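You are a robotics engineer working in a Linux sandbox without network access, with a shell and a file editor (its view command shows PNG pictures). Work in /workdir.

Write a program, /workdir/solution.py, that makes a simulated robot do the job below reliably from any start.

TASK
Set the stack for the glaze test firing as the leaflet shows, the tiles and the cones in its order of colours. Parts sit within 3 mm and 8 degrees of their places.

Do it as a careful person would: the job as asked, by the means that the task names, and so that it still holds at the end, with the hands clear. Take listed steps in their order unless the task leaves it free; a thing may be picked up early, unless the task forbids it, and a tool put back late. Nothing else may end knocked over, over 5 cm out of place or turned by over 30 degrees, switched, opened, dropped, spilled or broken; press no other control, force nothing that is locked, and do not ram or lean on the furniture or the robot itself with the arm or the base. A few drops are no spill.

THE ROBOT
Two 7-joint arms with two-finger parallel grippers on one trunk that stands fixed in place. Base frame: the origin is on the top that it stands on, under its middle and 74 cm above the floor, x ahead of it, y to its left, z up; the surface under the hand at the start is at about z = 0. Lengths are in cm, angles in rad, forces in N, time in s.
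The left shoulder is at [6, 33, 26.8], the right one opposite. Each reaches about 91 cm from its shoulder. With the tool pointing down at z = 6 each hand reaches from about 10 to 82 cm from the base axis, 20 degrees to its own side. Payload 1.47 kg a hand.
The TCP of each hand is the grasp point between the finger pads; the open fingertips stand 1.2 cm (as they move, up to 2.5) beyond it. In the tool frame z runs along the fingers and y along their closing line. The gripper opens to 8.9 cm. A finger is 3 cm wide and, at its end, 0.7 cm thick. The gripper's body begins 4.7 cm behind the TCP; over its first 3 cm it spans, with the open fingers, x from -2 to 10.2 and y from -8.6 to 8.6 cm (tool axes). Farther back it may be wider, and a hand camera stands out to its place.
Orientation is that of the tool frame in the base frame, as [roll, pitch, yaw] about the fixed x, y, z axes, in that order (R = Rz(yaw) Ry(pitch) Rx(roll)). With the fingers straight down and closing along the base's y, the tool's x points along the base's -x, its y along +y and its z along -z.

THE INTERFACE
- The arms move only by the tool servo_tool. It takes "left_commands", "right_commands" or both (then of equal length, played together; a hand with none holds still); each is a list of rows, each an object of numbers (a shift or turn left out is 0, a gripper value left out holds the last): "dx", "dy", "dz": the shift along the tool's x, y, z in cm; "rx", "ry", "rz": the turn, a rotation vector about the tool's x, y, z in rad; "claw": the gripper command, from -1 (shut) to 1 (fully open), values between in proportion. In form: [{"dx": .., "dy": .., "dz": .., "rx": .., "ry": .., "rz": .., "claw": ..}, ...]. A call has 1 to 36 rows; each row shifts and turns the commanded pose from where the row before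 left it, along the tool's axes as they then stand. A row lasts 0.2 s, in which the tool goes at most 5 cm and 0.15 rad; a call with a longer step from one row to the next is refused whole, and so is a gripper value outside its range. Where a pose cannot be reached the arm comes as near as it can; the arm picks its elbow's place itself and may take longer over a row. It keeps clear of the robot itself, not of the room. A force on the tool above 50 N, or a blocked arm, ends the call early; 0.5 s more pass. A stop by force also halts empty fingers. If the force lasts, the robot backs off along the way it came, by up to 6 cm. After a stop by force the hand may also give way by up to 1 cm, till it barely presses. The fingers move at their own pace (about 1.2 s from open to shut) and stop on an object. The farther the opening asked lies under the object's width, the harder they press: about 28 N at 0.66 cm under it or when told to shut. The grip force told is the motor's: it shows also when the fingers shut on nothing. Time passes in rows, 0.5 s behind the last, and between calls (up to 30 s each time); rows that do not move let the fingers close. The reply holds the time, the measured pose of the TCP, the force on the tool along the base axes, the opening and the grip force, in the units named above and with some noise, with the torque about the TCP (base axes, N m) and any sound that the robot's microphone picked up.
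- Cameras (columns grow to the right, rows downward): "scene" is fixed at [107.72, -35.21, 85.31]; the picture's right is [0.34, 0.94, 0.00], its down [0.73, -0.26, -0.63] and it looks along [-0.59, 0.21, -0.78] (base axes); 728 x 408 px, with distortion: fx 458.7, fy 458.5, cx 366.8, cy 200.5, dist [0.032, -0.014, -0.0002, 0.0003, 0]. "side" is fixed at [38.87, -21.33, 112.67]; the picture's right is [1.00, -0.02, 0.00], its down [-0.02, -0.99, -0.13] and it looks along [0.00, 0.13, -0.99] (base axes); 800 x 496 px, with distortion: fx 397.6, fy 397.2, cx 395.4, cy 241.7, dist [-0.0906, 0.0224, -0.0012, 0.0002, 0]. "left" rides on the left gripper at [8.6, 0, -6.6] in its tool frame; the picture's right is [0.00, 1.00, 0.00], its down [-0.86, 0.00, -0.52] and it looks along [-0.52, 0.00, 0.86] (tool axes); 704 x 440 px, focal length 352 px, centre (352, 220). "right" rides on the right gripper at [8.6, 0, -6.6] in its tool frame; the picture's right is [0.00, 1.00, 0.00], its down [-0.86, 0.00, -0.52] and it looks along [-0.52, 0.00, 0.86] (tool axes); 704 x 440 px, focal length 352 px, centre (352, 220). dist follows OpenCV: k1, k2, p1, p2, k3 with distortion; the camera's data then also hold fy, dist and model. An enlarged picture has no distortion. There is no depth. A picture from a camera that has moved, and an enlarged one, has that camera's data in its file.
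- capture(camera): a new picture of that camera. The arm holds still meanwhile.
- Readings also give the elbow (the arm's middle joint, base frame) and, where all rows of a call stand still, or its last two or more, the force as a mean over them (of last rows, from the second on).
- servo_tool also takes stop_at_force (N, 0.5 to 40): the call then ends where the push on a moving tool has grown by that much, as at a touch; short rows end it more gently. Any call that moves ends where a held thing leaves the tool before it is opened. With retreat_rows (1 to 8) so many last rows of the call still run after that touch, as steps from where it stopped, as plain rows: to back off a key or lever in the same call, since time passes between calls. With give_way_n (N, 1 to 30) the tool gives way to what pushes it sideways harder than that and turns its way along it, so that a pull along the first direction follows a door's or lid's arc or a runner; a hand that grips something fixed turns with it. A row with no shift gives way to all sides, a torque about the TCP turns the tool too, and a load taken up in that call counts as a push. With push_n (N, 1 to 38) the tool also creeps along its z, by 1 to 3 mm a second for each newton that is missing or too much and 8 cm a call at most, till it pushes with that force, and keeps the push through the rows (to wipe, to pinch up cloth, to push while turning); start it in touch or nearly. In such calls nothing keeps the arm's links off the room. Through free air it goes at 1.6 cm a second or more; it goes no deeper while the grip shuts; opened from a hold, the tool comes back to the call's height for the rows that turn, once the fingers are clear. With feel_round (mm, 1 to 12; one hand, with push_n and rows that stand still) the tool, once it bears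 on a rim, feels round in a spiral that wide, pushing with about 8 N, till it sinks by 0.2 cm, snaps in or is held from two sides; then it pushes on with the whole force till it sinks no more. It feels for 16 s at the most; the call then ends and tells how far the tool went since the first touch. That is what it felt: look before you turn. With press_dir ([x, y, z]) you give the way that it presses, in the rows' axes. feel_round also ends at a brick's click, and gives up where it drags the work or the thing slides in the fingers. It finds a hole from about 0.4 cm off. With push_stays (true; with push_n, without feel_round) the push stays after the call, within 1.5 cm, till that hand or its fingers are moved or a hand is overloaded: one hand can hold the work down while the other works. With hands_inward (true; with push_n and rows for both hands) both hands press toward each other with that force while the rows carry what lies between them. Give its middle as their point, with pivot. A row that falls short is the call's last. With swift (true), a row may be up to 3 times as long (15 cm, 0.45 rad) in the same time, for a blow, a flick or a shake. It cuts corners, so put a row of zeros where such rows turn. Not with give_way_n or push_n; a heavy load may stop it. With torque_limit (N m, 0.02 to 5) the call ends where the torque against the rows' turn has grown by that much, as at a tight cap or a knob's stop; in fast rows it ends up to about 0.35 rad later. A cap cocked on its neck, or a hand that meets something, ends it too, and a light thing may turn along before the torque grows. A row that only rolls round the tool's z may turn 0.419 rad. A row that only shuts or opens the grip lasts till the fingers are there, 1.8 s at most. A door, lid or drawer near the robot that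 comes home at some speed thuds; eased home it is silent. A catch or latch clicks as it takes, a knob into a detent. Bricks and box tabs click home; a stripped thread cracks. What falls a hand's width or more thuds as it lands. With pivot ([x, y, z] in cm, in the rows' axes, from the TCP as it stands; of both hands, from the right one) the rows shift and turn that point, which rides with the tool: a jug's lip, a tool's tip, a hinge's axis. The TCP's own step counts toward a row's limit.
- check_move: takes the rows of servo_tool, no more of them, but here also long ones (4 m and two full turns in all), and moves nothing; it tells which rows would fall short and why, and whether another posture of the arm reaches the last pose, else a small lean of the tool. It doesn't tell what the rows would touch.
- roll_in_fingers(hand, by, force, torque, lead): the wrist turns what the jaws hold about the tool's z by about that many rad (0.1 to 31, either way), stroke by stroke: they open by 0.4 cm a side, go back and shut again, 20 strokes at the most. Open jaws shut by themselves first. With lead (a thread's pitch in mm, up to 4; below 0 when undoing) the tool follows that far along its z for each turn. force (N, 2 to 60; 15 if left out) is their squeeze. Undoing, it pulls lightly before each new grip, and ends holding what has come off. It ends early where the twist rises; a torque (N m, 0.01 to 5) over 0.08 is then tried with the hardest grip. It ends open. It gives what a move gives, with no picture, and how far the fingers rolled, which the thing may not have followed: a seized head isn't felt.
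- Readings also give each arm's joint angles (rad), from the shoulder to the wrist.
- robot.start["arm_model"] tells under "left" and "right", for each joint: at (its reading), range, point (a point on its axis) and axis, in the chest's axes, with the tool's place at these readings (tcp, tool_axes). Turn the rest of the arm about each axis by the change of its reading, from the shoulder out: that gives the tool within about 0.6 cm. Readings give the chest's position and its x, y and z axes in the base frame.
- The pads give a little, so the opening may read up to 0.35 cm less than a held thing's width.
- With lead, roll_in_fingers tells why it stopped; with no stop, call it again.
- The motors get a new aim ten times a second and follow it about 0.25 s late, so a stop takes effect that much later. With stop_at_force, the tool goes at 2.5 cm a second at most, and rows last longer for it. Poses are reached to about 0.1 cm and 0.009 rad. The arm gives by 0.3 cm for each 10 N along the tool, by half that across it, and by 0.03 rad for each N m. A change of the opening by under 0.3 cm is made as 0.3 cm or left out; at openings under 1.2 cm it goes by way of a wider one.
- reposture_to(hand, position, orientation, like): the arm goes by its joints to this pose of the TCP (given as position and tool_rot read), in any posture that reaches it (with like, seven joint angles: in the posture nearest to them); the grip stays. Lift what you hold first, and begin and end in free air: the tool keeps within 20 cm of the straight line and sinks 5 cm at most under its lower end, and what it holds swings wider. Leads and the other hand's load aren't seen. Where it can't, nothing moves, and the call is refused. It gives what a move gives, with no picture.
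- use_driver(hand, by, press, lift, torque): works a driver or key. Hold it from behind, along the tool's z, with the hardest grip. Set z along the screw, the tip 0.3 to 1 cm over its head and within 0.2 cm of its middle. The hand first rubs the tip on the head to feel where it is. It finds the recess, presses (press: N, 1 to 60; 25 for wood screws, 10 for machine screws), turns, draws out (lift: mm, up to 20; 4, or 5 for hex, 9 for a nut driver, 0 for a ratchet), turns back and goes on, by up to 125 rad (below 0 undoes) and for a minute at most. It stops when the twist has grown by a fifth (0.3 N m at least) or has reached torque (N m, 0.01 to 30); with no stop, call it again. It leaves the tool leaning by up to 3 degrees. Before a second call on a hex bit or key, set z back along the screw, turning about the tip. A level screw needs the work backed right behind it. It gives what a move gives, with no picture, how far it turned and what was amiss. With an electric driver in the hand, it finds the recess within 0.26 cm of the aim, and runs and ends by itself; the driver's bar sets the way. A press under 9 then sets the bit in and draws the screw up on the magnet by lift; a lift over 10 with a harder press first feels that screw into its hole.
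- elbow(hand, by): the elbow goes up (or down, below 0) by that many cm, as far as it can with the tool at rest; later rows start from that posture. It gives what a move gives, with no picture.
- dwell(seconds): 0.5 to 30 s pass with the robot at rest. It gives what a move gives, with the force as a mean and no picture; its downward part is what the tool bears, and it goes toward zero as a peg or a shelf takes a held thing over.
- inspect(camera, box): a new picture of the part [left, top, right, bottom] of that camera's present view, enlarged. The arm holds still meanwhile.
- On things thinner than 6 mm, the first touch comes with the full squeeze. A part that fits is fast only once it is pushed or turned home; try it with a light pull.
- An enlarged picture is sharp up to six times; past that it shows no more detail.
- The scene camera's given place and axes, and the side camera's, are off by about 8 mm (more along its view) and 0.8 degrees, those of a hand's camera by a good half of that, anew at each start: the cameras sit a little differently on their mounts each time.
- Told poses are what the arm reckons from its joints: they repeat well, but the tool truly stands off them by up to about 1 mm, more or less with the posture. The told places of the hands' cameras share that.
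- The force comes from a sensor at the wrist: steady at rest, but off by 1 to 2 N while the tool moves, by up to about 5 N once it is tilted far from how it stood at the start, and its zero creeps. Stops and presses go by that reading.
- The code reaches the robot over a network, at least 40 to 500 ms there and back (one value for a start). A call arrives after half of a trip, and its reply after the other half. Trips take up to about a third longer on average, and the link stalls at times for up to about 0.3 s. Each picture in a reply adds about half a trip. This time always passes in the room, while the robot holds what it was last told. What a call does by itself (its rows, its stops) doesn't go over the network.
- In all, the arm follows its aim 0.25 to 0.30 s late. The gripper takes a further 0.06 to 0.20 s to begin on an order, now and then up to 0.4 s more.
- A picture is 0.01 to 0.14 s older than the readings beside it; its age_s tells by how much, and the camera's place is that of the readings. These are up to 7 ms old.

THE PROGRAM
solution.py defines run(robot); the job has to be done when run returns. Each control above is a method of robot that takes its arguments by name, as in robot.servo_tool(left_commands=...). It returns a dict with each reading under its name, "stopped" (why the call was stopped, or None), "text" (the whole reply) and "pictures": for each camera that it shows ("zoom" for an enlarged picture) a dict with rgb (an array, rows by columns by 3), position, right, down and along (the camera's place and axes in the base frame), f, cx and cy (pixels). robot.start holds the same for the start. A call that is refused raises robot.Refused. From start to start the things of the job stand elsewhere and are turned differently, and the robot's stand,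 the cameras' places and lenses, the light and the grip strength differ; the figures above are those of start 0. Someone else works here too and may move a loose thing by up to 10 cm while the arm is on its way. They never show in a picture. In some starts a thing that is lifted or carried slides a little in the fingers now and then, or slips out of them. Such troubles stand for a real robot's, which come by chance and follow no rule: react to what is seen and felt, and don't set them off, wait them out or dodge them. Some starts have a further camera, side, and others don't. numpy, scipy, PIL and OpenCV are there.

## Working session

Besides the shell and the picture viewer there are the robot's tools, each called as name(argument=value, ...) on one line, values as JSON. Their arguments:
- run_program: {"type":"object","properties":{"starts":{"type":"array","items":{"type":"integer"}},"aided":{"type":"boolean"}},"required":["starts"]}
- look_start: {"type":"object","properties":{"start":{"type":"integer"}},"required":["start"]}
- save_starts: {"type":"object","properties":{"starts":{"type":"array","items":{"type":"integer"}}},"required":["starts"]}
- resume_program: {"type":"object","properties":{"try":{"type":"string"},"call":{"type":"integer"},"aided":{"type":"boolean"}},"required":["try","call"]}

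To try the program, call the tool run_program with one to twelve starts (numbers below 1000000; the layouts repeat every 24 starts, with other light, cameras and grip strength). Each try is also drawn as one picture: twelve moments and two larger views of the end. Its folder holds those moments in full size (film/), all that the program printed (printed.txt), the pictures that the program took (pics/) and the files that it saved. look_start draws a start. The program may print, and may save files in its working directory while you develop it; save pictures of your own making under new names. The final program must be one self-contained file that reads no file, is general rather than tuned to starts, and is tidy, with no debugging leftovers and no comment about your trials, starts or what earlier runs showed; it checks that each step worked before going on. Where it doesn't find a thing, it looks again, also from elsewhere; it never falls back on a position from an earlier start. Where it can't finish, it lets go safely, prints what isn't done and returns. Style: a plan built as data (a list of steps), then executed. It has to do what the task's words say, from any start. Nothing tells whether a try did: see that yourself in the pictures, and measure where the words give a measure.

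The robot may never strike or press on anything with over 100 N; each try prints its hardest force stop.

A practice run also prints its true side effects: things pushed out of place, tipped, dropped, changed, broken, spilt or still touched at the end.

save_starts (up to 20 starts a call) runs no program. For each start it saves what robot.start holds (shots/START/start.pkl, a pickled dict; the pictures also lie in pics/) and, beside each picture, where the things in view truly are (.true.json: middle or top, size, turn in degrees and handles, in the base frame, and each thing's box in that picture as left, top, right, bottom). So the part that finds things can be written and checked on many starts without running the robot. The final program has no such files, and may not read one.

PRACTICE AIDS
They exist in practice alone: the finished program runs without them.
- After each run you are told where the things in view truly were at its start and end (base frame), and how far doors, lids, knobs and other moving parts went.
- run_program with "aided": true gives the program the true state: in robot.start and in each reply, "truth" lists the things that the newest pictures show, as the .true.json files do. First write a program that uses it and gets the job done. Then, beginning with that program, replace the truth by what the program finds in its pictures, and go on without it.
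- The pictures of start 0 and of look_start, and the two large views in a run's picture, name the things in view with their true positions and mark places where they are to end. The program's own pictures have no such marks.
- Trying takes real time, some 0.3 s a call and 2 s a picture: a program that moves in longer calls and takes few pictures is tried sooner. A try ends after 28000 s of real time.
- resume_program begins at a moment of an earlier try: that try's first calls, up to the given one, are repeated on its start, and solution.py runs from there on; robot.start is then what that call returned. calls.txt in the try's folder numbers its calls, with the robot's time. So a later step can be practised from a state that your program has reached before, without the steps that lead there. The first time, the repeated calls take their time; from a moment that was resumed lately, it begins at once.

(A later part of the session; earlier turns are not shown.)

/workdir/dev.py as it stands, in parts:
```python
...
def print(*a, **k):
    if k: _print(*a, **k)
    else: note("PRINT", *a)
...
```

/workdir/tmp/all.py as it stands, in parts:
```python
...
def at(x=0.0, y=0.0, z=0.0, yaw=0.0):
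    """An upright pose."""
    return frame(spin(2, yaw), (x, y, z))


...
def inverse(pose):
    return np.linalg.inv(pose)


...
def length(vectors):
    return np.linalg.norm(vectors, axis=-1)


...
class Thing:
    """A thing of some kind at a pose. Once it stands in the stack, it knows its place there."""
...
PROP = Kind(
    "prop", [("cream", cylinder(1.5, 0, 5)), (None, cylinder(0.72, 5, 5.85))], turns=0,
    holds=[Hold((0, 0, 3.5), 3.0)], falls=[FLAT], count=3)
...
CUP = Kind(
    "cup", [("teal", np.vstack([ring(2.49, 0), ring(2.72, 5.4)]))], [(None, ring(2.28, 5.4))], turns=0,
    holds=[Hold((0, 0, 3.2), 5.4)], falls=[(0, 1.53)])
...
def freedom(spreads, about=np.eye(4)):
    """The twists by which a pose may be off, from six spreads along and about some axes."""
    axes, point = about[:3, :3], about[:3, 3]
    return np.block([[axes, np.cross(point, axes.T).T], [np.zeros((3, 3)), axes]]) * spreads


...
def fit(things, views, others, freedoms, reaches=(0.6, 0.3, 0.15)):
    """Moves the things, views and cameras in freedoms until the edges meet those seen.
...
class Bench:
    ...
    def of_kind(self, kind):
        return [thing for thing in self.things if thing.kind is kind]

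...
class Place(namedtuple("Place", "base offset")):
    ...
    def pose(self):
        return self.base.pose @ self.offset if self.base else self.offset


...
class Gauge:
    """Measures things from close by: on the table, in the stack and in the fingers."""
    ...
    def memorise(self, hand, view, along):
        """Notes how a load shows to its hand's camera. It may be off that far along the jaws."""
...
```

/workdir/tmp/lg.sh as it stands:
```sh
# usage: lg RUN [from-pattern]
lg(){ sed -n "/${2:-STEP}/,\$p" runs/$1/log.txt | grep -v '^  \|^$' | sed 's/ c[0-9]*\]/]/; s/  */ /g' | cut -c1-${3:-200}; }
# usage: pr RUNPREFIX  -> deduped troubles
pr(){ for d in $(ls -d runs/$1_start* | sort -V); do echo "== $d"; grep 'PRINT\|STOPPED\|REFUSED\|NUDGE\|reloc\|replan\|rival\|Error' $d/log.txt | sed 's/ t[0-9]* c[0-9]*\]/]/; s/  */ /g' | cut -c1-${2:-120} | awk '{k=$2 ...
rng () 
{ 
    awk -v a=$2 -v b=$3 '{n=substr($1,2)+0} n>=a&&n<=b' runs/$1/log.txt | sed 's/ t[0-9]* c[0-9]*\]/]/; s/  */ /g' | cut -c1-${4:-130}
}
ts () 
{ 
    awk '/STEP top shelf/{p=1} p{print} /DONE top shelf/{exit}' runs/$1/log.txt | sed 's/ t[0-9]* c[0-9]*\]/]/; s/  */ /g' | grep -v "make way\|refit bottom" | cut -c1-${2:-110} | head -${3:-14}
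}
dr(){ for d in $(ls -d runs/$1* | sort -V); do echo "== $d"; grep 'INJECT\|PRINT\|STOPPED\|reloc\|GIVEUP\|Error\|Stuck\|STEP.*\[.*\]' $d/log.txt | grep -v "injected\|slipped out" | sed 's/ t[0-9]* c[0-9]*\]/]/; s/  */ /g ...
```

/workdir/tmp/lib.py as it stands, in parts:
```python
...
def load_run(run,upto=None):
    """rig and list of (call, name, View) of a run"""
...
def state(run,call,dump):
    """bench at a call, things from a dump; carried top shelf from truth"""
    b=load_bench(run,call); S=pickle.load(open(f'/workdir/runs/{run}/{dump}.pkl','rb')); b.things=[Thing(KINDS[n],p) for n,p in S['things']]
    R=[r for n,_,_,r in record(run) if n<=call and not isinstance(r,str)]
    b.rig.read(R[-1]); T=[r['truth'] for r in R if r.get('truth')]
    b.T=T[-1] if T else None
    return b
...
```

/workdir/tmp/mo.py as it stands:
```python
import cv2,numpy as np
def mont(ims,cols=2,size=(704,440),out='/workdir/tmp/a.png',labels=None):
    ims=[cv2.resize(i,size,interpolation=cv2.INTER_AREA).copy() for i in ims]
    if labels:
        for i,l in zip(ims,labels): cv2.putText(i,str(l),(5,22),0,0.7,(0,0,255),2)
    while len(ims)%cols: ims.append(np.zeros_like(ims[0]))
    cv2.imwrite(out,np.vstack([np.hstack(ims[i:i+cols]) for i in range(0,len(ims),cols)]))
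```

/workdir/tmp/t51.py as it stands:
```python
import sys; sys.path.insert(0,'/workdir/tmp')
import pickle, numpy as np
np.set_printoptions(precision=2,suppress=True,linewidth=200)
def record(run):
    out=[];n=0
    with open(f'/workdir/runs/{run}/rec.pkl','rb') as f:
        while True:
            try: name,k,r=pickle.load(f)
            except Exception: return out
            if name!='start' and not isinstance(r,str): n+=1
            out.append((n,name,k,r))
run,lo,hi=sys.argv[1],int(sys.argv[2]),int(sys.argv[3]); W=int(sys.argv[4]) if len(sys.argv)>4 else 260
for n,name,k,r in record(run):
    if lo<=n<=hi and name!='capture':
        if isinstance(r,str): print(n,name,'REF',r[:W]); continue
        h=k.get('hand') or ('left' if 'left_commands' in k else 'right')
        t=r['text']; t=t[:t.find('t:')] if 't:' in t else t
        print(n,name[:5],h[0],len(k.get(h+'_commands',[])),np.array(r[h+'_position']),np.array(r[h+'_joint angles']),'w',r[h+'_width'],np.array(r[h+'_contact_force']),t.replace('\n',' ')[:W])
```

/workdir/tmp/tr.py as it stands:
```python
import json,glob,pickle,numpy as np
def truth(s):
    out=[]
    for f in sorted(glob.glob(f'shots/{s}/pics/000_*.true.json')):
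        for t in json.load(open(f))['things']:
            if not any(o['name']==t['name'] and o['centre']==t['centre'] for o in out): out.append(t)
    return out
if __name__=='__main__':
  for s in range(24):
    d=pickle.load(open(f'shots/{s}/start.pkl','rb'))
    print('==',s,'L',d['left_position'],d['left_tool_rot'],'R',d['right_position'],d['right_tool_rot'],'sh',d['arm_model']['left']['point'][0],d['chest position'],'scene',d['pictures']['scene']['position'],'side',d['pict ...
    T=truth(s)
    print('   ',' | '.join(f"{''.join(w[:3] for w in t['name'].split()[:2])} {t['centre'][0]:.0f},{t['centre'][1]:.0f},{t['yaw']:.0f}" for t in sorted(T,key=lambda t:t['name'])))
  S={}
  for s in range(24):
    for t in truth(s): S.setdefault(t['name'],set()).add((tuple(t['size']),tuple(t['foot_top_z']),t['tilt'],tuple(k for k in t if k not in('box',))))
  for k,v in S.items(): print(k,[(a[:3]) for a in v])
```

```bash
cd /workdir && . tmp/lg.sh && rng 025_start51 168 202 200; python tmp/t51.py 025_start51 170 194 200; rng 025_start54 372 400 160; rng 025_start58 246 256 160
```

```text
[168] track prop 0.67 0.87 139 [0. 0.04] ERR[ 0.01 0.01 -0.08] 0.0
[170] track prop 0.65 0.72 136 [0.03 0.03] ERR[ 0.04 0.04 -0.08] 0.0
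[172] gripped 2.95 28.0 [ 0. 0. -0.03] [0.2, 0.6, 0.4]
[173] memorise 0.58 102 [-0. -0.01 0. ] [-0.001 -0. 0. ] ERR[ 0.06 0.04 -0.08] 0.0
[174] STOPPED servo_tool stopped in row 6 (left hand): the held thing left the tool; the commanded pose is now the measured one
[174] PRINT prop 3: the left hand was stopped: stopped in row 6 (left hand): the held thing left the tool; the commanded pose is now the measured one.
[175] put left 2 1 
[177] in hand [0.29, 0.27, 0.38, 0.5] [0.04 0.04 1.94] [-0.011 0.005 0. ] ERR[ 0.01 -0.05 1.06] 0.0
[177] memorise 0.52 78 [0.03 0.02 0. ] [ 0.001 0. -0. ] ERR[ 0. -0.02 1.06] 0.0
[177] refit bottom shelf 0.89 352 [ 0.04 -0.01] ERR[-0. 0. 0.] -0.3
[177] hover 0 [ 0.04 -0.13]
[179] in hand [0.81, 0.65, 0.64, 0.63] [-0. -0. 0.] [-0. -0. 0.] ERR[-0.03 0.03 1.07] 0.0
[179] refit bottom shelf 0.86 659 [-0. 0.] ERR[-0.01 0.01 0. ] -0.3
[179] hover 1 [-0.02 -0.05]
[180] down (0, 0) 1.15 True [0.5, 0.6, 1.1]
[182] PRINT prop 3: the prop does not go down.
[182] put left 2 1 
[184] in hand [0.82, 0.81, 0.81, 0.69] [ 0. 0. -0.] [-0. -0. -0.] ERR[ 0.01 -0.02 1.08] 0.0
[184] memorise 0.48 78 [-0.02 0.02 -0. ] [ 0.002 -0. -0. ] ERR[ 0.03 -0.01 1.09] 0.0
[184] refit bottom shelf 0.93 281 [ 0.02 -0. ] ERR[0.01 0. 0. ] -0.3
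[184] hover 0 [-0.05 -0.14]
[188] in hand [0.8, 0.77, 0.57, 0.58] [ 0. -0. -0.] [-0. 0. 0.] ERR[0.07 0.06 1.1 ] 0.0
[188] refit bottom shelf 0.91 533 [-0.01 0.01] ERR[0.01 0.01 0. ] -0.3
[188] hover 1 [ 0. -0.07]
[189] down (0, 0) 1.14 True [0.4, 0.4, 0.2]
[191] PRINT prop 3: the prop does not go down.
[191] put left 2 1 table
[192] STOPPED reposture_to stopped (left hand): the held thing left the tool; the commanded pose is now the measured one
[192] PRINT prop 3: the left arm was stopped: stopped (left hand): the held thing left the tool; the commanded pose is now the measured one.
[194] PRINT The prop has slipped out of the fingers.
[195] cover 0 1.0
[197] cover 1 0.411
[199] cover 2 0.173
[201] cover 3 0.014
[201] prop [(48.0, 41.0, 1.59), (49.0, 42.0, 0.8)]
[201] prop [(51.0, 44.0, 0.88)]
[201] sought [(49.8, 43.0, 1.5, 0.0, 0.73), (49.8, 43.0, 1.5, 0.0, 0.84)]
[201] relocated prop [ 2.8 0.8 -5.8] 0.0 ERR[ 0.03 -0.11 0. ] 0.0
[201] STEP prop left 6 [39. 53. 0.]
171 servo l 9 [39.64 41.74  4.94] [-1.9   1.03  1.59  2.58 -1.24  1.13 -2.01] w 4.35 [0.2 0.6 0. ] 
172 servo l 1 [39.65 41.73  4.95] [-1.9   1.03  1.59  2.58 -1.24  1.13 -2.01] w 2.95 [0.2 0.6 0.4] 
174 servo l 14 [39.65 41.73  8.66] [-1.96  1.03  1.73  2.57 -1.14  1.2  -2.05] w 1.48 [-0.1  0.8 -0.7] 
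175 servo l 1 [39.6  41.68  8.64] [-1.96  1.03  1.73  2.57 -1.14  1.2  -2.05] w 1.48 [ 0.3  0.5 -0.6] 
176 repos l 0 [18.73  6.97 16.09] [-0.85  1.11  2.12  2.67 -0.89  1.39 -2.07] w 1.48 [ 0.5  0.5 -0.7] 
178 servo l 8 [18.85  6.93  9.63] [-0.83  1.07  1.9   2.75 -1.08  1.22 -2.03] w 1.48 [0.1 1.1 3.1] 
180 servo l 13 [18.88  6.89  9.63] [-0.83  1.07  1.9   2.75 -1.09  1.22 -2.03] w 1.48 [0.5 0.6 1.1] 
181 servo l 1 [18.88  6.89  9.63] [-0.83  1.07  1.9   2.75 -1.09  1.22 -2.03] w 1.48 [0.3 0.6 0.8] 
182 servo l 2 [18.86  6.91 10.05] [-0.84  1.08  1.91  2.75 -1.07  1.23 -2.04] w 1.48 [ 0.1  0.6 -0.8] 
183 repos l 0 [18.9   6.99 16.15] [-0.79  1.2   2.09  2.66 -0.95  1.47 -1.5 ] w 1.48 [ 0.7  0.4 -0.6] 
185 servo l 8 [18.94  6.98  9.63] [-0.8   1.19  1.88  2.75 -1.15  1.32 -1.46] w 1.48 [0.3 0.3 0.3] 
186 servo l 1 [18.94  6.98  9.63] [-0.8   1.19  1.88  2.75 -1.15  1.32 -1.46] w 1.48 [0.3 0.3 0.1] 
187 servo l 1 [18.89  6.98 10.64] [-0.8   1.19  1.92  2.74 -1.12  1.34 -1.47] w 1.48 [ 0.5  0.4 -1. ] 
189 servo l 22 [18.93  6.88  9.62] [-0.79  1.18  1.88  2.75 -1.15  1.31 -1.46] w 1.48 [0.4 0.4 0.2] 
190 servo l 1 [18.93  6.88  9.62] [-0.79  1.18  1.88  2.75 -1.15  1.31 -1.46] w 1.48 [0.3 0.4 0.3] 
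191 servo l 2 [18.95  6.99 10.  ] [-0.79  1.18  1.89  2.74 -1.13  1.33 -1.47] w 1.48 [ 0.1  0.3 -0.9] 
192 repos l 0 [45.1  40.63 14.14] [-1.75  1.07  1.78  2.34 -1.05  1.37 -0.98] w 0.0 [ 0.6  0.9 -1.5] 
193 servo l 1 [45.07 40.25 14.18] [-1.74  1.07  1.79  2.34 -1.05  1.37 -0.98] w 0.0 [0.4 0.6 0.1] 
194 servo l 1 [45.07 40.24 14.17] [-1.74  1.07  1.79  2.34 -1.05  1.37 -0.98] w 4.4 [0.3 0.5 0.1] 
[373] down (0.4, 0) 0.99 True [0.6, 0.6, 0.0]
[376] down (-0.4, 0) 1.11 True [0.4, 0.7, 0.6]
[379] down (-0.1, 0.2) 1.11 True [0.3, 0.3, 0.6]
[382] down (0.1, -0.2) 1.11 True [0.5, 0.4, 0.7]
[384] PRINT pink cone: the pink cone does not go down.
[385] put left 52 1 
[387] in hand [0.95, 0.91, 0.91, 0.91] [-0. 0. 0.] [0. 0. 0.] ERR[-0.04 0.06 -0.01] -0.5
[387] memorise 0.88 40 [-0. -0.01 0. ] [ 0.001 -0. 0.001] ERR[-0.03 0.06 -0.01] -0.5
[387] refit top shelf 0.96 102 [-0.01 -0.03] ERR[-0.1 -0.01 -0.05] -0.0
[387] refit plaque 0.87 156 [0. 0.33] ERR[-0.06 -0.04 0. ] 0.2
[387] hover 0 [0.07 0.3 ]
[389] in hand [0.93, 0.9, 0.89, 0.89] [ 0. -0. 0.] [-0. -0. 0.] ERR[ 0. 0.06 -0.02] 0.0
[389] refit top shelf 0.95 242 [ 0.01 -0. ] ERR[-0.09 -0.01 -0.05] 0.0
[389] refit plaque 0.84 267 [-0. 0.01] ERR[-0.06 -0.03 0. ] 0.2
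[389] hover 1 [0.02 0.01]
[390] down (0, 0) 0.1 True [0.2, 0.3, 0.5]
[392] refit top shelf 0.9 122 [ 0.01 -0.02] ERR[-0.08 -0.03 -0.05] 0.2
[392] refit plaque 0.78 82 [ 0.03 -0.03] ERR[-0.03 0.01 0. ] 0.4
[392] drag [-0.03 -0.31]
[394] refit top shelf 0.97 122 [-0.02 0.09] ERR[-0.1 0.06 -0.05] 0.1
[394] refit plaque 0.81 80 [-0.03 -0.22] ERR[-0.09 0.03 0. ] 0.4
[394] drag [0.02 0.06]
[397] refit top shelf 0.97 116 [ 0.01 -0.07] ERR[-0.09 -0.01 -0.05] 0.0
[397] refit plaque 0.88 141 [0.01 0.03] ERR[-0.06 -0.01 0. ] 0.5
[397] refit pink cone 0.77 68 [-0.02 0.07] ERR[-0.06 0.14 -0.1 ] 0.4
[397] DONE pink cone [0.1]
[397] STEP grey cone right 5 direct
[400] track grey cone 0.77 0.91 85 [-0. 0.08] ERR[ 0.02 -0.06 0. ] -1.6
[248] track extension 0.79 0.84 100 [-0.03 -0.02] ERR[-0.02 -0.05 0. ] 0.0
[250] track extension 0.73 0.77 100 [-0.04 -0.01] ERR[-0.06 -0.05 0. ] 0.0
[253] PRINT extension 3: the right hand falls short.
[254] STEP extension right 16 direct
[255] make way left [18.] [22.]
```

```bash
cd /workdir && . tmp/lg.sh && rng 025_start54 345 372 160; sed -n 60,149p src/30_parts.py
```

```text
[346] track pink cone 0.83 0.9 85 [0.05 0.01] ERR[-0.04 -0.08 0. ] -1.5
[348] track pink cone 0.84 0.89 64 [ 0.01 -0.01] ERR[-0.03 -0.08 0. ] -3.0
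[350] gripped 1.57 21.1 [-0.01 0.03 0. ] [0.9, 0.7, 0.0]
[351] memorise 0.88 42 [-0. 0.03 -0. ] [-0.002 -0. 0.006] ERR[0.02 0.01 0.01] 0.7
[352] put left 12 2 
[355] in hand [0.96, 0.92, 0.92, 0.92] [0. 0. 0.] [0. 0. 0.] ERR[-0.08 0.07 0.01] 0.8
[355] memorise 0.87 40 [-0.01 -0. 0. ] [ 0.001 -0. 0.003] ERR[-0.07 0.09 0.01] 0.7
[355] refit top shelf 0.97 102 [-0.04 0.07] ERR[-0.08 0.02 -0.05] -0.0
[355] refit plaque 0.86 166 [ 0.01 -0.01] ERR[-0.05 -0.06 0. ] 0.3
[355] hover 0 [0.01 0.06]
[357] in hand [0.92, 0.89, 0.89, 0.89] [-0. 0. -0.] [-0. 0. 0.] ERR[-0.07 0.05 -0.03] 0.1
[357] refit top shelf 0.96 244 [-0.01 -0. ] ERR[-0.08 0.02 -0.05] 0.0
[357] refit plaque 0.85 268 [0. 0.01] ERR[-0.05 -0.05 0. ] 0.2
[357] hover 1 [0. 0.01]
[358] down (0, 0) 0.95 True [0.6, 0.6, -0.2]
[361] down (0.2, 0) 0.93 True [0.4, 0.5, -0.1]
[364] down (-0.2, 0) 1.11 True [0.4, 0.7, 0.5]
[367] down (0.1, 0.2) 0.89 True [0.7, 1.0, 0.1]
[370] down (-0.1, -0.2) 1.11 True [0.5, 0.4, 0.3]
        self.kind, self.pose, self.place = kind, pose, None

    @property
    def middle(self):
        return self.pose[:3, :3] @ self.kind.middle + self.pose[:3, 3]

    @property
    def solids(self):
        return [solid.moved(self.pose) for solid in self.kind.solids]


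def solids_of(things):
    return [solid for thing in things for solid in thing.solids]


def symmetries(kind, round_count=24):
    count = kind.turns or round_count
    return frame(spin(2, np.arange(count) * 2 * np.pi / count))


def aligned(kind, pose, like):
    """The pose, turned by that symmetry of the kind which brings it nearest to another pose."""
    poses = pose @ symmetries(kind, 360)
    return poses[gap(poses, like)[1].argmin()]


def resting_poses(kind):
    """The poses in which a thing may stand or lie on something level, over the origin."""
    poses = [kind.stands]
    for fall in kind.falls:
        turn = frame(spin(*fall))
        poses.append(at(*-turn[:2, :3] @ kind.middle, -apply(turn, kind.corners)[:, 2].min()) @ turn)
    return poses


def triangle(side, z, x=0.0, y=0.0):
    return ring(side / np.sqrt(3), z, x, y, corners=3, start=np.pi / 2)


FLAT = (0, np.pi / 2)
BAR = (0.0, -0.2)
DOTS = [(0.0, 6.2), (-8.3, -6.2), (8.3, -6.2)]
SLOTS = [(-4.9, 0.0), (0.0, 0.0), (4.9, 0.0)]
SOCKETS = [(-3.2, -0.27), (0.0, -0.27), (3.2, -0.27)]

BOTTOM_SHELF = Kind(
    "bottom shelf", [(None, slab(22, 18, (0, 1.6)))],
    [("white", slab(22, 18, (1.6,))), ("tan", slab(15.4, 3.8, (1.6,)) + (*BAR, 0))]
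    + [("tan", ring(1.8, 1.6, x, y)) for x, y in DOTS], turns=1)
TOP_SHELF = Kind(
    "top shelf", [(None, slab(20.5, 16, (0, 0.9)))], [("white", slab(20.5, 16, (0.9,)))],
    stands=at(z=2.8))
SETTER = Kind(
    "setter", [("cream", slab(15, 3.4, (0, 2)))],
    [(None, slab(3.7, 0.9, (2.0,), x)) for x, _ in SLOTS],
    holds=[Hold((x, 0, 1.45), 3.4, abs(x)) for x in (0, -2.5, 2.5, -5, 5)])
TILES = {colour: Kind(
    f"{colour} tile", [(colour, slab(3.55, 0.77, (2.15, 5.95))), (None, slab(3.55, 0.77, (0, 2.15)))],
    holds=[Hold((0, 0, 3.9), 0.8)], stands=at(z=0.6), falls=[FLAT, (0, 0), (0, 1.1), (0, 2.0), (1, np.pi / 2)]) for colour in ("red", "green", "blue")}
PROP = Kind(
    "prop", [("cream", cylinder(1.5, 0, 5)), (None, cylinder(0.72, 5, 5.85))], turns=0,
    holds=[Hold((0, 0, 3.5), 3.0)], falls=[FLAT], count=3)
EXTENSION = Kind(
    "extension", [("tan", cylinder(1.5, 0, 2.8))], [(None, ring(0.78, 2.8))], turns=0,
    holds=[Hold((0, 0, 1.6), 3.0), Hold((0, 0, 2.2), 3.0, 4)], falls=[FLAT], count=3)
PLAQUE = Kind(
    "plaque", [("orange", slab(10.5, 3.6, (0, 1.6)))],
    [(None, triangle(2.04, 1.6, x, y)) for x, y in SOCKETS], turns=1,
    holds=[Hold((x, 0, 1.35), 3.6, abs(x)) for x in (0, -2, 2, -4, 4)])
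CONES = {colour: Kind(
    f"{colour} cone", [(colour, np.vstack([triangle(1.8, 0), triangle(1.8, 2.5), triangle(0.7, 6)]))],
    turns=3, holds=[Hold((0, 0.26, 2.55), 1.56), Hold((0, 0.2, 3.7), 1.35, 25)], falls=[FLAT]) for colour in ("yellow", "pink", "grey")}
CUP = Kind(
    "cup", [("teal", np.vstack([ring(2.49, 0), ring(2.72, 5.4)]))], [(None, ring(2.28, 5.4))], turns=0,
    holds=[Hold((0, 0, 3.2), 5.4)], falls=[(0, 1.53)])
# How deep a part sinks into or onto the one that takes it.
SINKS = {EXTENSION: 0.85, **dict.fromkeys(TILES.values(), 1.4), **dict.fromkeys(CONES.values(), 1.1)}
RACK = Kind("tile rack", [("brown", slab(18, 4.5, (0, 1.9)))])
CONE_STAND = Kind("cone stand", [("brown", slab(13, 3.8, (0, 2.3)))])
SHELF_REST = Kind("shelf rest", [("brown", slab(9.4, 10.2, (0, 2.8)))])
SHEET = np.array([(x, y, z) for x in (-21.05, 21.05) for y, z in ((0, 0.45), (15.05, 26.55))])
LEAFLET = Kind(
    "leaflet", [("white", np.vstack([SHEET, SHEET.mean(0) + (0, 0.01, 0)]))], turns=1,
    bulk=[np.vstack([SHEET, box((-21, 21), (0, 20), (0,))])])
# The sheet's axes from its top left corner, and where on it the tiles and cones are drawn.
SHEET_AXES = frame(spin(0, -2.094), SHEET[1])
DRAWN_TILES = [(24.4, 6.0), (26.0, 6.35), (27.6, 6.65)]
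DRAWN_CONES = [(16.4, 23.3), (17.4, 23.45), (18.45, 23.6)]
```

```bash
cd /workdir && cat tmp/lib.py; cat dev.py; cat tmp/ev.py
```

```text
import glob,pickle,time,sys,json
sys.path.insert(0,'/workdir/tmp')
from mo import mont
from tr import truth
exec(compile(''.join(open(f).read() for f in sorted(glob.glob('/workdir/src/*.py'))),'/workdir/tmp/all.py','exec'))
open('/workdir/tmp/all.py','w').write(''.join(open(f).read() for f in sorted(glob.glob('/workdir/src/*.py'))))
np.set_printoptions(precision=3,suppress=True,linewidth=170,legacy="1.25")
def note(*a): print(*a)
NAMES={'marked bottom shelf':BOTTOM_SHELF,'spigot prop':PROP,'prop extension':EXTENSION,'slotted tile setter':SETTER,'thin top shelf':TOP_SHELF,'cone plaque':PLAQUE,'trial cup':CUP}
NAMES.update({f'{c} trial tile':k for c,k in TILES.items()});NAMES.update({f'{c} witness cone':k for c,k in CONES.items()})
def true_things(T):
    out=[]
    for t in T:
        k=NAMES[t['name']];c=t['centre']
        P=at(c[0],c[1],t['foot_top_z'][0],np.radians(t['yaw']))
        out.append(Thing(k,P))
    return out
def start(s): return pickle.load(open(f'/workdir/shots/{s}/start.pkl','rb'))
def screens_of(st):
    C=[];R=[];S=[]
    for h in HANDS:
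        a=Arm(st,h);q=np.array(st[h+'_joint angles'])*a.sign;c,T=a.spheres(q[None]);C.append(c[0]);R.append(a.radii)
        S+=[s.moved(T[0]) for s in finger_solids(8.9)+HAND_SOLIDS[:2]]
    return Screens(S,np.vstack(C),np.concatenate(R))
PAL=dict(table=(60,110,60),white=(255,255,255),cream=(150,220,240),tan=(60,140,200),brown=(30,50,100),orange=(0,100,255),red=(0,0,200),green=(0,220,0),blue=(255,0,0),yellow=(0,240,240),pink=(200,100,255),grey=(128,128,128),teal=(160,160,0),black=(0,0,0))
def classes(v):
    im=np.zeros(v.bins.shape+(3,))
    for c in COLOURS: im+=CHANCES[c][v.bins][...,None]*PAL[c]
    return im.astype(np.uint8)
def draw(v,things,k=2,im=None):
    im=cv2.resize(v.rgb[...,::-1] if im is None else im,None,fx=k,fy=k,interpolation=cv2.INTER_CUBIC)
    for t in things:
        sc=Screens([s for o in things if o is not t for s in o.solids])
        i,P,n,c,_=edges_in_view(v,t.kind,t.pose,sc)
        for u,cc in zip((v.project(P)[0]+.5)*k-.5,c): cv2.circle(im,(int(u[0]*16),int(u[1]*16)),14,(255,0,255) if cc else (255,255,0),-1,cv2.LINE_AA,4)
    return im
def record(run):
    out=[];n=0
    with open(f'/workdir/runs/{run}/rec.pkl','rb') as f:
        while True:
            try: name,k,r=pickle.load(f)
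            except Exception: return out
            if name!='start' and not isinstance(r,str): n+=1
            out.append((n,name,k,r))

class FakeRobot:
    class Refused(Exception): pass
    def __init__(s,st): s.start=st
def load_run(run,upto=None):
    """rig and list of (call, name, View) of a run"""
    rec=record(run); st=dict(rec[0][3])
    files=sorted(glob.glob(f'/workdir/runs/{run}/pics/*.png'),key=lambda f:int(f.split('/')[-1].split('_')[0]))
    for n in st['pictures']: st['pictures'][n]['rgb']=cv2.imread(f'/workdir/runs/{run}/pics/000_{n}.png')[...,::-1].copy()
    files=[f for f in files if not f.split('/')[-1].startswith('000')]
    rig=Rig(FakeRobot(st)); out=[(0,n,rig.view(n,st['pictures'][n])) for n in rig.cameras]
    for n,name,k,r in rec[1:]:
        if isinstance(r,str): continue
        if upto is not None and n>upto: break
        rig.read(r)
        for cam,p in r.get('pictures',{}).items():
            f=files.pop(0); p['rgb']=cv2.imread(f)[...,::-1].copy()
            out.append((n,k['camera'],rig.view(k['camera'],p)))
    for name,c in rig.cameras.items(): c.balance([v for _,m,v in out if m==name])
    return rig,out
KINDS={k.name:k for k in [BOTTOM_SHELF,LEAFLET,RACK,CONE_STAND,SHELF_REST,*LOOSE_KINDS]}
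def true_pose(t):
    k=NAMES[t['name']];c=t['centre'];P=at(c[0],c[1],t['foot_top_z'][0],np.radians(t['yaw']))
    return k,P
def load_bench(run,upto=None,survey=None):
    rig,vs=load_run(run,upto); b=Bench(rig); S=pickle.load(open(f'/workdir/runs/{survey or run}/survey.pkl','rb'))
    b.things=[Thing(KINDS[n],p) for n,p in S['things']]; b.table=Table(*S['table']); b.floor=0.
    for n,(p,t) in S['cams'].items(): rig.cameras[n].pose=p; rig.cameras[n].table=t
    b.views=[v for _,_,v in vs]; b.first_views={n:v for _,n,v in vs[:3]}
    for v,p in zip(b.views,S['views']): v.pose=p
    return b
def layout(s):
    S=pickle.load(open(f'/workdir/tmp/lay/{s}.pkl','rb')); rig=Rig(FakeRobot(start(s))); b=Bench(rig); rig.read(S['readings'])
    b.things=[Thing(KINDS[n],p) for n,p in S['things']]; b.table=Table(*S['table']); b.floor=0.
    return b
_layout=layout
def layout(s):
    b=_layout(s)
    for t in b.things: t.pose[2,3]=t.kind.stands[2,3]
    return b
LAY=[s for s in range(24) if s!=22]
def plan(b):
    B=b.of_kind(BOTTOM_SHELF)[0].pose
    P=[(SETTER,at(*BAR,1.6))]+[(TILES[c],at(*BAR,1.6)@at(*s,.6)) for c,s in zip(('blue','green','red'),SLOTS)]+[(PROP,at(*d,1.6)) for d in DOTS]+[(EXTENSION,at(*d,6.6)) for d in DOTS]+[(TOP_SHELF,at(z=9.4)),(PLAQUE,at(-2,-3.6,10.3))]+[(CONES[c],at(-2,-3.6,10.3)@at(*s,.5)) for c,s in zip(('yellow','pink','grey'),SOCKETS)]+[(CUP,at(2,3,10.3))]
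    return [(k,B@p) for k,p in P]
def stage(s,name,skip=0):
    b=layout(s);done=[]
    for k,goal in plan(b):
        th=[t for t in b.of_kind(k) if t not in done][0];done.append(th)
        if k.name==name:
            if not skip: return b,th,goal,done
            skip-=1
        th.pose=goal
def off(t): return ''
def state(run,call,dump):
    """bench at a call, things from a dump; carried top shelf from truth"""
    b=load_bench(run,call); S=pickle.load(open(f'/workdir/runs/{run}/{dump}.pkl','rb')); b.things=[Thing(KINDS[n],p) for n,p in S['things']]
    R=[r for n,_,_,r in record(run) if n<=call and not isinstance(r,str)]
    b.rig.read(R[-1]); T=[r['truth'] for r in R if r.get('truth')]
    b.T=T[-1] if T else None
    return b
def hold(b,hand,kind=TOP_SHELF):
    th=b.of_kind(kind)[0]; b.things.remove(th); t=[t for t in b.T if NAMES.get(t['name']) is kind][0]
    th.pose=inverse(b.rig.tool(hand))@at(*t['centre'][:2],t['centre'][2]-kind.height/2,np.radians(t['yaw'])); b.rig.loads[hand]=th


import pickle as _pickle, time as _time, traceback as _tb
_log = open("log.txt", "w", buffering=1)
_now = {"n": 0, "t": 0}
np.set_printoptions(precision=3, suppress=True, linewidth=200, legacy="1.25")
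def note(*a): print(f"[{_now['n']} t{_now['t']:.0f} c{_time.process_time():.0f}]", *a, file=_log)
_print = print
def print(*a, **k):
    if k: _print(*a, **k)
    else: note("PRINT", *a)
_NAMES = {'marked bottom shelf': BOTTOM_SHELF, 'spigot prop': PROP, 'prop extension': EXTENSION, 'slotted tile setter': SETTER, 'thin top shelf': TOP_SHELF, 'cone plaque': PLAQUE, 'trial cup': CUP}
_NAMES.update({f'{c} trial tile': k for c, k in TILES.items()}); _NAMES.update({f'{c} witness cone': k for c, k in CONES.items()})
def off(thing):
    """estimate minus truth"""
    T = [t for t in _now.get("truth") or [] if _NAMES.get(t["name"]) is thing.kind]
    if not T: return ""
    c = apply(thing.pose, thing.kind.corners); mid = thing.middle
    mids = [mid] if thing.kind.turns != 3 else [mid + (thing.pose @ at(yaw=a))[:3, 1] * 0.26 for a in (0, 2.094, 4.189)]
    t, m = min(((t, m) for t in T for m in mids), key=lambda p: length(p[1] - p[0]["centre"]))
    ya = np.degrees(wrap(yaw_of(thing.pose) - np.radians(t["yaw"]), 2 * np.pi / thing.kind.turns)) if thing.kind.turns else 0
    return f"ERR{(m - t['centre']).round(2)} {ya:.1f}"
def dump(bench, name="survey.pkl"):
    _pickle.dump(dict(things=[(t.kind.name, t.pose) for t in bench.things], table=bench.table and (bench.table.edge, bench.table.low, bench.table.high), cams={n: (c.pose, c.table) for n, c in bench.rig.cameras.items()}, views=[v.pose for v in bench.views]), open(name, "wb"))
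_run = run
def run(robot):
    rec = open("rec.pkl", "wb")
    def strip(r): return {k: ({n: {a: b for a, b in p.items() if a != "rgb"} for n, p in v.items()} if k == "pictures" else v) for k, v in r.items()}
    _pickle.dump(("start", {}, strip(robot.start)), rec)
    class Spy:
        Refused = robot.Refused; start = robot.start
        def __getattr__(self, name):
            def f(**k):
                try: r = getattr(robot, name)(**k)
                except robot.Refused as e:
                    _pickle.dump((name, k, str(e)), rec); rec.flush(); note("REFUSED", name, e); raise
                _now["n"] += 1; _now["t"] = r.get("t", _now["t"]); _now["truth"] = r.get("truth", _now.get("truth"))
                _pickle.dump((name, k, strip(r)), rec); rec.flush()
                if r.get("stopped") and "as much as was asked" not in r["stopped"]: note("STOPPED", name, r["stopped"])
                return r
            return f
    t = _time.time()
    try: _run(Spy())
    except Exception:
        note(_tb.format_exc()); _print(_tb.format_exc().splitlines()[-1])
    _print(f"sim {_now['t']:.0f} real {_time.time() - t:.0f} cpu {_time.process_time():.0f} calls {_now['n']}")


# ---- injected drops
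DROP = 0.0
_fault = {"rng": None, "done": set(), "armed": None}
def _drop(rig, hand, what):
    load = rig.loads[hand]
    note("INJECT", what, load.kind.name, (rig.tool(hand) @ load.pose)[:3, 3].round(1))
    rig.jaws(hand, min(rig.width(hand) + 1.6, FULL_OPENING)); rig.call("dwell", seconds=0.5); rig.jaws(hand, 0)
    raise Trouble("the held thing left the tool (injected)")
_pick = Handler.pick
def _pick2(self, thing, leg):
    if _fault["rng"] is None: _fault["rng"] = np.random.default_rng(int(abs(self.rig.robot.start["left_position"][0]) * 1e3) + SALT)
    rng = _fault["rng"]; first = thing not in _fault["done"]; _fault["done"].add(thing)
    if not first or rng.random() > DROP * WEIGHT.get(thing.kind.name.split()[-1], 1): return _pick(self, thing, leg)
    if rng.random() < TRAVEL:
        _pick(self, thing, leg); _fault["armed"] = rng.uniform(0.2, 1); return
    shift = self.grasp(thing, leg)
    if shift is None: return
    way = shift @ leg.station.loaded; high = rng.uniform(3, 8)
    path = [between(a, b, n / 5) for a, b in itertools.pairwise(way) for n in range(1, 6)]
    self.reach(leg.hand, [p for p in path if p[2, 3] < way[0][2, 3] + high] or path[:1], 0.8)
    _drop(self.rig, leg.hand, "lift")
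Handler.pick = _pick2
_travel = Bench.travel
def _travel2(self, hand, route):
    if _fault["armed"] and self.rig.loads[hand]:
        path = np.array([self.rig.posture(hand), *route]); x = _fault["armed"] * len(route); _fault["armed"] = None; n = min(int(x), len(route) - 1)
        _travel(self, hand, [*route[:n], path[n] + (x - n) * (path[n + 1] - path[n])])
        _drop(self.rig, hand, "travel")
    return _travel(self, hand, route)
Bench.travel = _travel2
_do = Job.do
def _do2(self, step):
    try: _do(self, step)
    except (Stuck, Trouble) as e:
        if not DROP or getattr(step, "kind", None) in (SETTER, PROP, EXTENSION, TOP_SHELF, PLAQUE): raise
        note("GIVEUP", step.name, e)
        for h in HANDS:
            if self.rig.loads[h]: raise
        if hasattr(step, "kind"): self.skip = getattr(self, "skip", []) + [step.name]
Job.do = _do2
_check = Job.check
Job.check = lambda self, c: _check(self, c._replace(steps=[s for s in c.steps if s.name not in getattr(self, "skip", [])]))
SALT, TRAVEL, WEIGHT = 0, 0.25, {"shelf": 0.7, "prop": 0.6, "extension": 0.5, "tile": 1.2, "cone": 1.2, "cup": 1.5}
# true errors (shelf frame) of parts at each DONE line of aided runs: ev.py RUNPREFIX [name filter]
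from lib import *
import re
def errors(T):
    B=[t for t in T if t['name'].startswith('marked')][0]; P=at(*B['centre'][:2],0,np.radians(B['yaw'])); out={}
    G=[('setter',BAR,2.6),('blue',(-4.9,-.2),5.2),('green',BAR,5.2),('red',(4.9,-.2),5.2)]+[('spigot',d,4.6) for d in DOTS]+[('extension',d,8) for d in DOTS]+[('top shelf',(0,0),9.9),('plaque',(-2,-3.6),11.1),('cup',(2,3),13)]+[(c,(-2+s[0],-3.87),13.9) for c,s in zip(('yellow','pink','grey'),SOCKETS)]
    for i,(n,p,z) in enumerate(G):
        for t in T:
            if n in t['name']:
                c=np.array(t['centre'])
                if 'cone' in t['name'] and 'plaque' not in t['name']: c=c-(at(yaw=np.radians(t['yaw']))@at(yaw=CY))[:3,1]*.26
                e=(inverse(P)@np.r_[c,1])[:3]-(*p,z)
                if length(e)<1.5: out[n+(str(DOTS.index(p)+1) if p in DOTS else '')]=e
    return out
CY=0
if __name__=='__main__':
  for d in sorted(glob.glob(f'/workdir/runs/{sys.argv[1]}_start*'),key=lambda s:int(s.split('start')[-1])):
    run=d.split('/')[-1]; R={n:r for n,_,_,r in record(run) if not isinstance(r,str)}; row=[]
    for l in open(d+'/log.txt'):
        m=re.match(r'\[(\d+).*DONE (.*?) \[',l)
        if m and re.search(sys.argv[2],m[2]):
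            T=R[int(m[1])].get('truth')
            if T:
                E=errors(T); ks=[k for k in E if re.search(sys.argv[3],k)]
                row.append(m[2][:5]+':'+' '.join('%+.2f,%+.2f'%tuple(E[k][:2]) for k in ks))
    print(run[4:],' | '.join(row))
```

```bash
cd /workdir
cat > tmp/t60.py <<'E'
from lib import *
# in-hand wide search on recorded cases: run, memorise call, look call, kind, dump
for run,c0,c1,kind,dump,hand in (('025_start53',477,481,CUP,'after_check of the plaque','right'),('025_start51',173,177,PROP,'after_prop 2','left')):
    b=state(run,c0,dump); rig=b.rig; g=Gauge(b)
    vs=load_run(run,c1)[1]; tool=rig.tool(hand)
    th=min(b.of_kind(kind),key=lambda t:length(t.middle-tool[:3,3])); b.things.remove(th); th.pose=inverse(tool)@th.pose; rig.loads[hand]=th
    v=b.views[-1]; v.screens=v.bare
    g.memorise(hand,v,0.2)
    b1=state(run,c1,dump); b1.things=b.things; b1.rig.loads[hand]=th; g1=Gauge(b1); g1.looks=g.looks
    view=b1.views[-1]; view.screens=view.bare
    tool,plumb,load=b1.rig.tool(hand),g1.plumb(hand),th
    sliding = freedom((0.1, 0.05, 0.8, 0.01, 0.02, 0.02), inverse(load.pose) @ plumb)
    for drop in np.arange(0,4.3,.6):
        seen = Thing(g.looks[hand], tool @ plumb @ at(z=drop) @ inverse(plumb) @ load.pose)
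        s=fit([seen],[view],b.things,{seen:sliding},(0.8, 0.5, 0.3, 0.15, 0.15))[seen]
        real=Thing(kind,seen.pose); r=fit([real],[view],b.things,{real:0*sliding},(0.15,))[real]
        print(run,round(drop,1),np.round(s,2),np.round(r,2),(inverse(tool)@seen.pose@inverse(load.pose))[:3,3].round(2))
E
cd tmp && python t60.py
```

```text
  memorise 0.71 161 [-0.05 -0.02 -0.  ] [-0.005 -0.    -0.003] 
025_start53 0.0 [ 0.05 18.  ] [ 0.03 50.  ] [ 0.    0.   -0.01]
025_start53 0.6 [ 0.02 18.  ] [ 0.01 47.  ] [0.   0.   0.66]
025_start53 1.2 [ 0.05 21.  ] [ 0.03 55.  ] [ 0.   -0.    1.09]
025_start53 1.8 [ 0.05 20.  ] [ 0.02 52.  ] [0.   0.   1.78]
025_start53 2.4 [ 0.01 20.  ] [ 0.02 52.  ] [ 0.   -0.    2.41]
025_start53 3.0 [ 0.02 18.  ] [ 0.01 47.  ] [0.   0.   2.98]
025_start53 3.6 [ 0.02 20.  ] [ 0.01 53.  ] [ 0.   -0.    3.61]
025_start53 4.2 [ 0.03 20.  ] [ 0.02 52.  ] [0.   0.   4.24]
  memorise 0.0 0 [ 0. -0. -0.] [ 0. -0. -0.] 
025_start51 0.0 [ 0.81 25.  ] [ 0.81 25.  ] [-0.    0.   -0.02]
025_start51 0.6 [ 0.79 24.  ] [ 0.83 24.  ] [-0.01  0.    0.08]
025_start51 1.2 [ 0.77 20.  ] [ 0.77 20.  ] [-0.    0.    1.06]
025_start51 1.8 [ 0.56 24.  ] [ 0.56 24.  ] [0.   0.   1.81]
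025_start51 2.4 [ 0.42 34.  ] [ 0.42 34.  ] [0.   0.   2.39]
025_start51 3.0 [ 0.4 34. ] [ 0.42 35.  ] [-0.  -0.   2.5]
025_start51 3.6 [ 0.31 74.  ] [ 0.3 74. ] [0.01 0.   4.11]
025_start51 4.2 [ 0.29 75.  ] [ 0.29 75.  ] [ 0.   -0.    4.21]
```

```bash
cd /workdir && cat src/60_rig.py; sed -n 1,60p src/40_view.py | grep -n "def \|class "; grep -n "def \|class " src/40_view.py
```

```text
# ----------------------------------------------------------------------- driving the arms

class Rig:
    """The arms and cameras, with their latest readings and what each hand holds."""

    def __init__(self, robot):
        self.robot, self.readings, self.tools = robot, {}, {}
        self.read(robot.start)
        self.mounts = {hand: [] for hand in HANDS}      # the camera in the tool's axes, per picture
        self.arms = {hand: Arm(robot.start, hand) for hand in HANDS}
        self.cameras = {name: Camera() for name in ("scene", *HANDS)}
        self.aims = {hand: self.tool(hand) for hand in HANDS}
        self.loads = dict.fromkeys(HANDS)       # things with their poses in the tool's axes

    def call(self, control, **arguments):
        try:
            reply = getattr(self.robot, control)(**arguments)
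        except self.robot.Refused as refusal:
            raise Trouble(f"the robot refused: {refusal}") from refusal
        self.read(reply)
        return reply

    def read(self, reply):
        self.readings.update(reply)
        for hand in HANDS if "left_position" in reply else ():
            turn = Rotation.from_euler("xyz", reply[f"{hand}_tool_rot"]).as_matrix()
            self.tools[hand] = frame(turn, reply[f"{hand}_position"])

    def tool(self, hand):
        return self.tools[hand]

    def posture(self, hand):
        return self.readings[f"{hand}_joint angles"] * self.arms[hand].sign

    def width(self, hand):
        return float(np.clip(self.readings[f"{hand}_width"], 0, FULL_OPENING))

    def carried(self, hands=HANDS):
        """What these hands hold, in the base frame."""
        return [Thing(self.loads[hand].kind, self.tool(hand) @ self.loads[hand].pose)
                for hand in hands if self.loads[hand]]

    def screens(self, hand=None, posture=None, loaded=True):
        """The robot as it stands, or with one arm in another posture."""
        solids, centres, radii = MAST + solids_of(self.carried() if loaded else []), [], []
        for name, arm in self.arms.items():
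            q = posture if name == hand else self.posture(name)
            tool = arm.tool(q) if name == hand else self.tool(name)
            gripper = finger_solids(round(self.width(name), 1)) + HAND_SOLIDS[:2]
            solids += arm.column + [solid.moved(tool) for solid in gripper]
            centres.append(arm.spheres(q[None])[0][0, arm.links < 7])
            radii.append(arm.radii[arm.links < 7])
        return Screens(solids, np.vstack(centres), np.concatenate(radii))

    def view(self, name, picture=None):
        """A camera's view. A hand's picture also tells just where the tool stood for it."""
        picture = picture or self.call("capture", camera=name)["pictures"][name]
        view = View(picture, self.cameras[name], self.screens(), self.screens(loaded=False))
        if name in HANDS:
            self.mounts[name].append(inverse(self.tools[name]) @ view.told)
            mount = np.median(self.mounts[name], 0)
            mount = frame(Rotation.from_matrix(mount[:3, :3]).as_matrix(), mount[:3, 3])
            self.tools[name] = view.told @ inverse(mount)
        return view

    def enlarged(self, view, point):
        """A new view from where that one has just been taken, enlarged round a point."""
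        name = next(name for name, camera in self.cameras.items() if camera is view.camera)
        size = np.array(view.rgb.shape[1::-1]) // 4
        corner = (view.project(point)[0].ravel() - size / 2).clip(0, 3 * size).astype(int)
        reply = self.call("inspect", camera=name, box=np.r_[corner, corner + size].tolist())
        return self.view(name, reply["pictures"]["zoom"])

    def jaws(self, hand, width):
        """Opens or shuts the jaws to a width; with 0 they grip."""
        self.call("servo_tool", **{f"{hand}_commands": [{"claw": 2 * width / FULL_OPENING - 1}]})

    def on_aim(self, hand):
        distance, angle = gap(self.aims[hand], self.tool(hand))
        return distance < 0.15 and angle < 0.014

    def glide(self, hand, poses, pace, guard=None):
        """Moves the tool through the poses, pace cm a row. Returns why it stopped, or None.

        The rows go on from the last aim, unless the tool stands well off it.
        """
        rows, here = [], self.aims[hand] if self.on_aim(hand) else self.tool(hand)
        for pose in poses:
            distance, angle = gap(here, pose)
            count = max(1, int(np.ceil(max(distance / pace, angle / min(0.12, 0.06 * pace)))))
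            path = [between(here, pose, n / count) for n in range(count + 1)]
            for a, b in itertools.pairwise(path):
                step = inverse(a) @ b
                values = (*step[:3, 3], *rotation_vector(step[:3, :3]))
                rows.append(dict(zip(("dx", "dy", "dz", "rx", "ry", "rz"), map(float, values))))
            here = pose
        options, self.aims[hand] = {"stop_at_force": guard} if guard else {}, here
        for n in range(0, len(rows), 36):
            stopped = self.call("servo_tool", **{f"{hand}_commands": rows[n:n + 36]}, **options)["stopped"]
            if stopped:
                return stopped
        return None

    def slew(self, hand, posture):
        """Leads the tool along the way of a swing, for when the robot refuses that."""
        return self.glide(hand, self.arms[hand].tool(np.linspace(self.posture(hand), posture, 12)[1:]), 2.5)

    def swing(self, hand, posture):
        """Moves the arm by its joints. Returns why it stopped, or None."""
        arm = self.arms[hand]
        tool = self.aims[hand] = arm.tool(posture)
        return self.call("reposture_to", hand=hand, position=tool[:3, 3].tolist(),
                         orientation=Rotation.from_matrix(tool[:3, :3]).as_euler("xyz").tolist(),
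                         like=(posture * arm.sign).tolist())["stopped"]


24:def tones(rgb):
32:def colour_chances():
51:class Screens:
54:    def __init__(self, solids=(), centres=np.zeros((0, 3)), radii=np.zeros(0), backdrops=()):
58:    def hide(self, eye, points, grown=0.1):
24:def tones(rgb):
32:def colour_chances():
51:class Screens:
54:    def __init__(self, solids=(), centres=np.zeros((0, 3)), radii=np.zeros(0), backdrops=()):
58:    def hide(self, eye, points, grown=0.1):
72:class Camera:
75:    def __init__(self):
78:    def balance(self, views):
92:def pick(image, pixels):
101:class View:
107:    def __init__(self, picture, camera, screens, bare):
119:    def eye(self):
123:    def bins(self):
133:    def chance(self, colour, pixels):
137:    def project(self, points):
142:    def frames(self, points):
147:    def sees(self, points, *screens):
156:def chance_map(view, colour):
```

```bash
cd /workdir/tmp && sed -i 's/^    for drop in np.arange/    IM+=[draw(v,b.rig.carried([hand]),1),draw(view,b1.rig.carried([hand]),1)]; print(tool[:3,3],load.pose[:3,3])\n    for drop in np.arange/; s/^for run,c0/IM=[]\nfor run,c0/' t60.py && echo "mont(IM,2,(528,330))" >> t60.py && python t60.py | grep -v ^025
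```

```text
  memorise 0.71 161 [-0.05 -0.02 -0.  ] [-0.005 -0.    -0.003] 
[ 43.359 -15.855  27.951] [27.953 16.732 27.892]
  memorise 0.0 0 [ 0. -0. -0.] [ 0. -0. -0.] 
[37.767 10.38  29.678] [ 2.986 -7.975 28.083]
```

View /workdir/tmp/a.png

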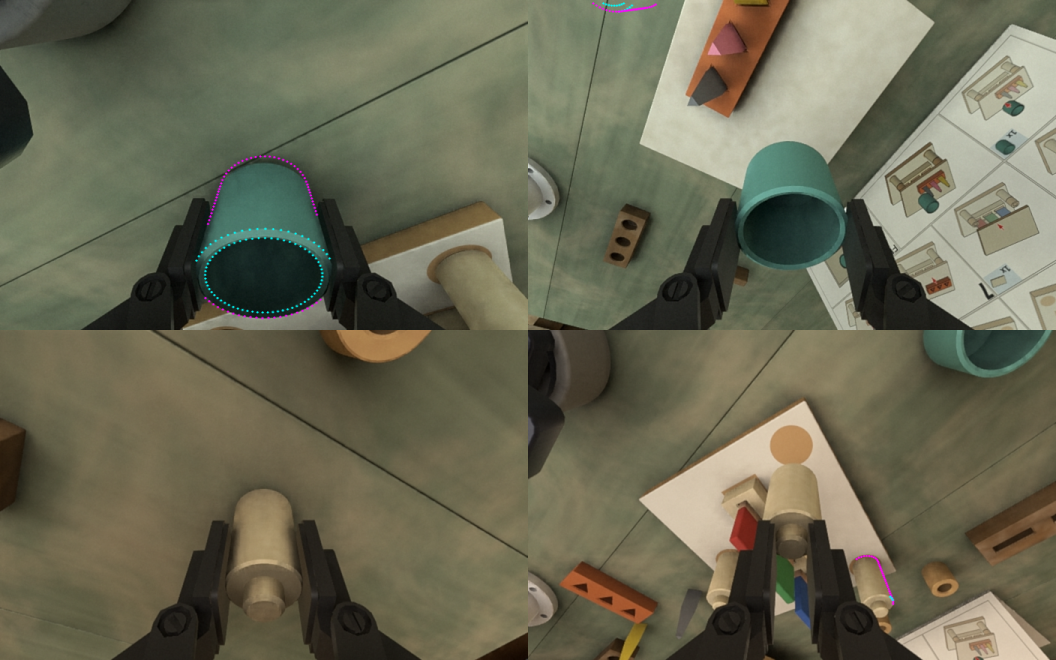

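```bash
cd /workdir/tmp && sed -i 's/rig,vs=load_run(run,upto); b=Bench(rig); /rig,vs=load_run(run,upto); keep=dict(rig.tools); b=Bench(rig); rig.tools=keep; /' lib.py && python t60.py
```

```text
  memorise 0.67 161 [-0.07  0.02 -0.02] [-0.     0.     0.001] 
[34.211 -1.167 24.181] [-0.08  -0.021  4.341]
025_start53 0.0 [  0.2 143. ] [  0.17 163.  ] [-0.01 -0.02 -0.19]
025_start53 0.6 [  0.22 147.  ] [  0.17 170.  ] [ 0.05 -0.08  1.1 ]
025_start53 1.2 [  0.31 149.  ] [  0.36 173.  ] [ 0.05 -0.08  1.77]
025_start53 1.8 [  0.78 150.  ] [  0.7 172. ] [ 0.03 -0.03  2.49]
025_start53 2.4 [  0.78 150.  ] [  0.69 172.  ] [ 0.03 -0.03  2.49]
025_start53 3.0 [  0.78 150.  ] [  0.69 172.  ] [ 0.03 -0.03  2.49]
025_start53 3.6 [  0.78 150.  ] [  0.69 172.  ] [ 0.03 -0.03  2.49]
025_start53 4.2 [  0.78 150.  ] [  0.69 172.  ] [ 0.03 -0.03  2.49]
  memorise 0.58 102 [-0.09  0.03  0.  ] [ 0.001 -0.     0.   ] 
[18.792  6.982 16.121] [-0.005  0.001  4.939]
025_start51 0.0 [ 0.25 58.  ] [ 0.27 56.  ] [0.02 0.02 0.2 ]
025_start51 0.6 [ 0.37 66.  ] [ 0.38 68.  ] [0.02 0.04 0.87]
025_start51 1.2 [ 0.51 71.  ] [ 0.5 78. ] [0.04 0.04 1.95]
025_start51 1.8 [ 0.41 70.  ] [ 0.48 81.  ] [0.08 0.06 2.38]
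025_start51 2.4 [ 0.78 72.  ] [ 0.7 88. ] [0.03 0.05 3.02]
025_start51 3.0 [ 0.78 72.  ] [ 0.7 88. ] [0.02 0.05 3.04]
025_start51 3.6 [ 0.78 72.  ] [ 0.7 88. ] [0.01 0.05 3.05]
025_start51 4.2 [ 0.26 83.  ] [  0.25 109.  ] [0.03 0.03 4.15]
```

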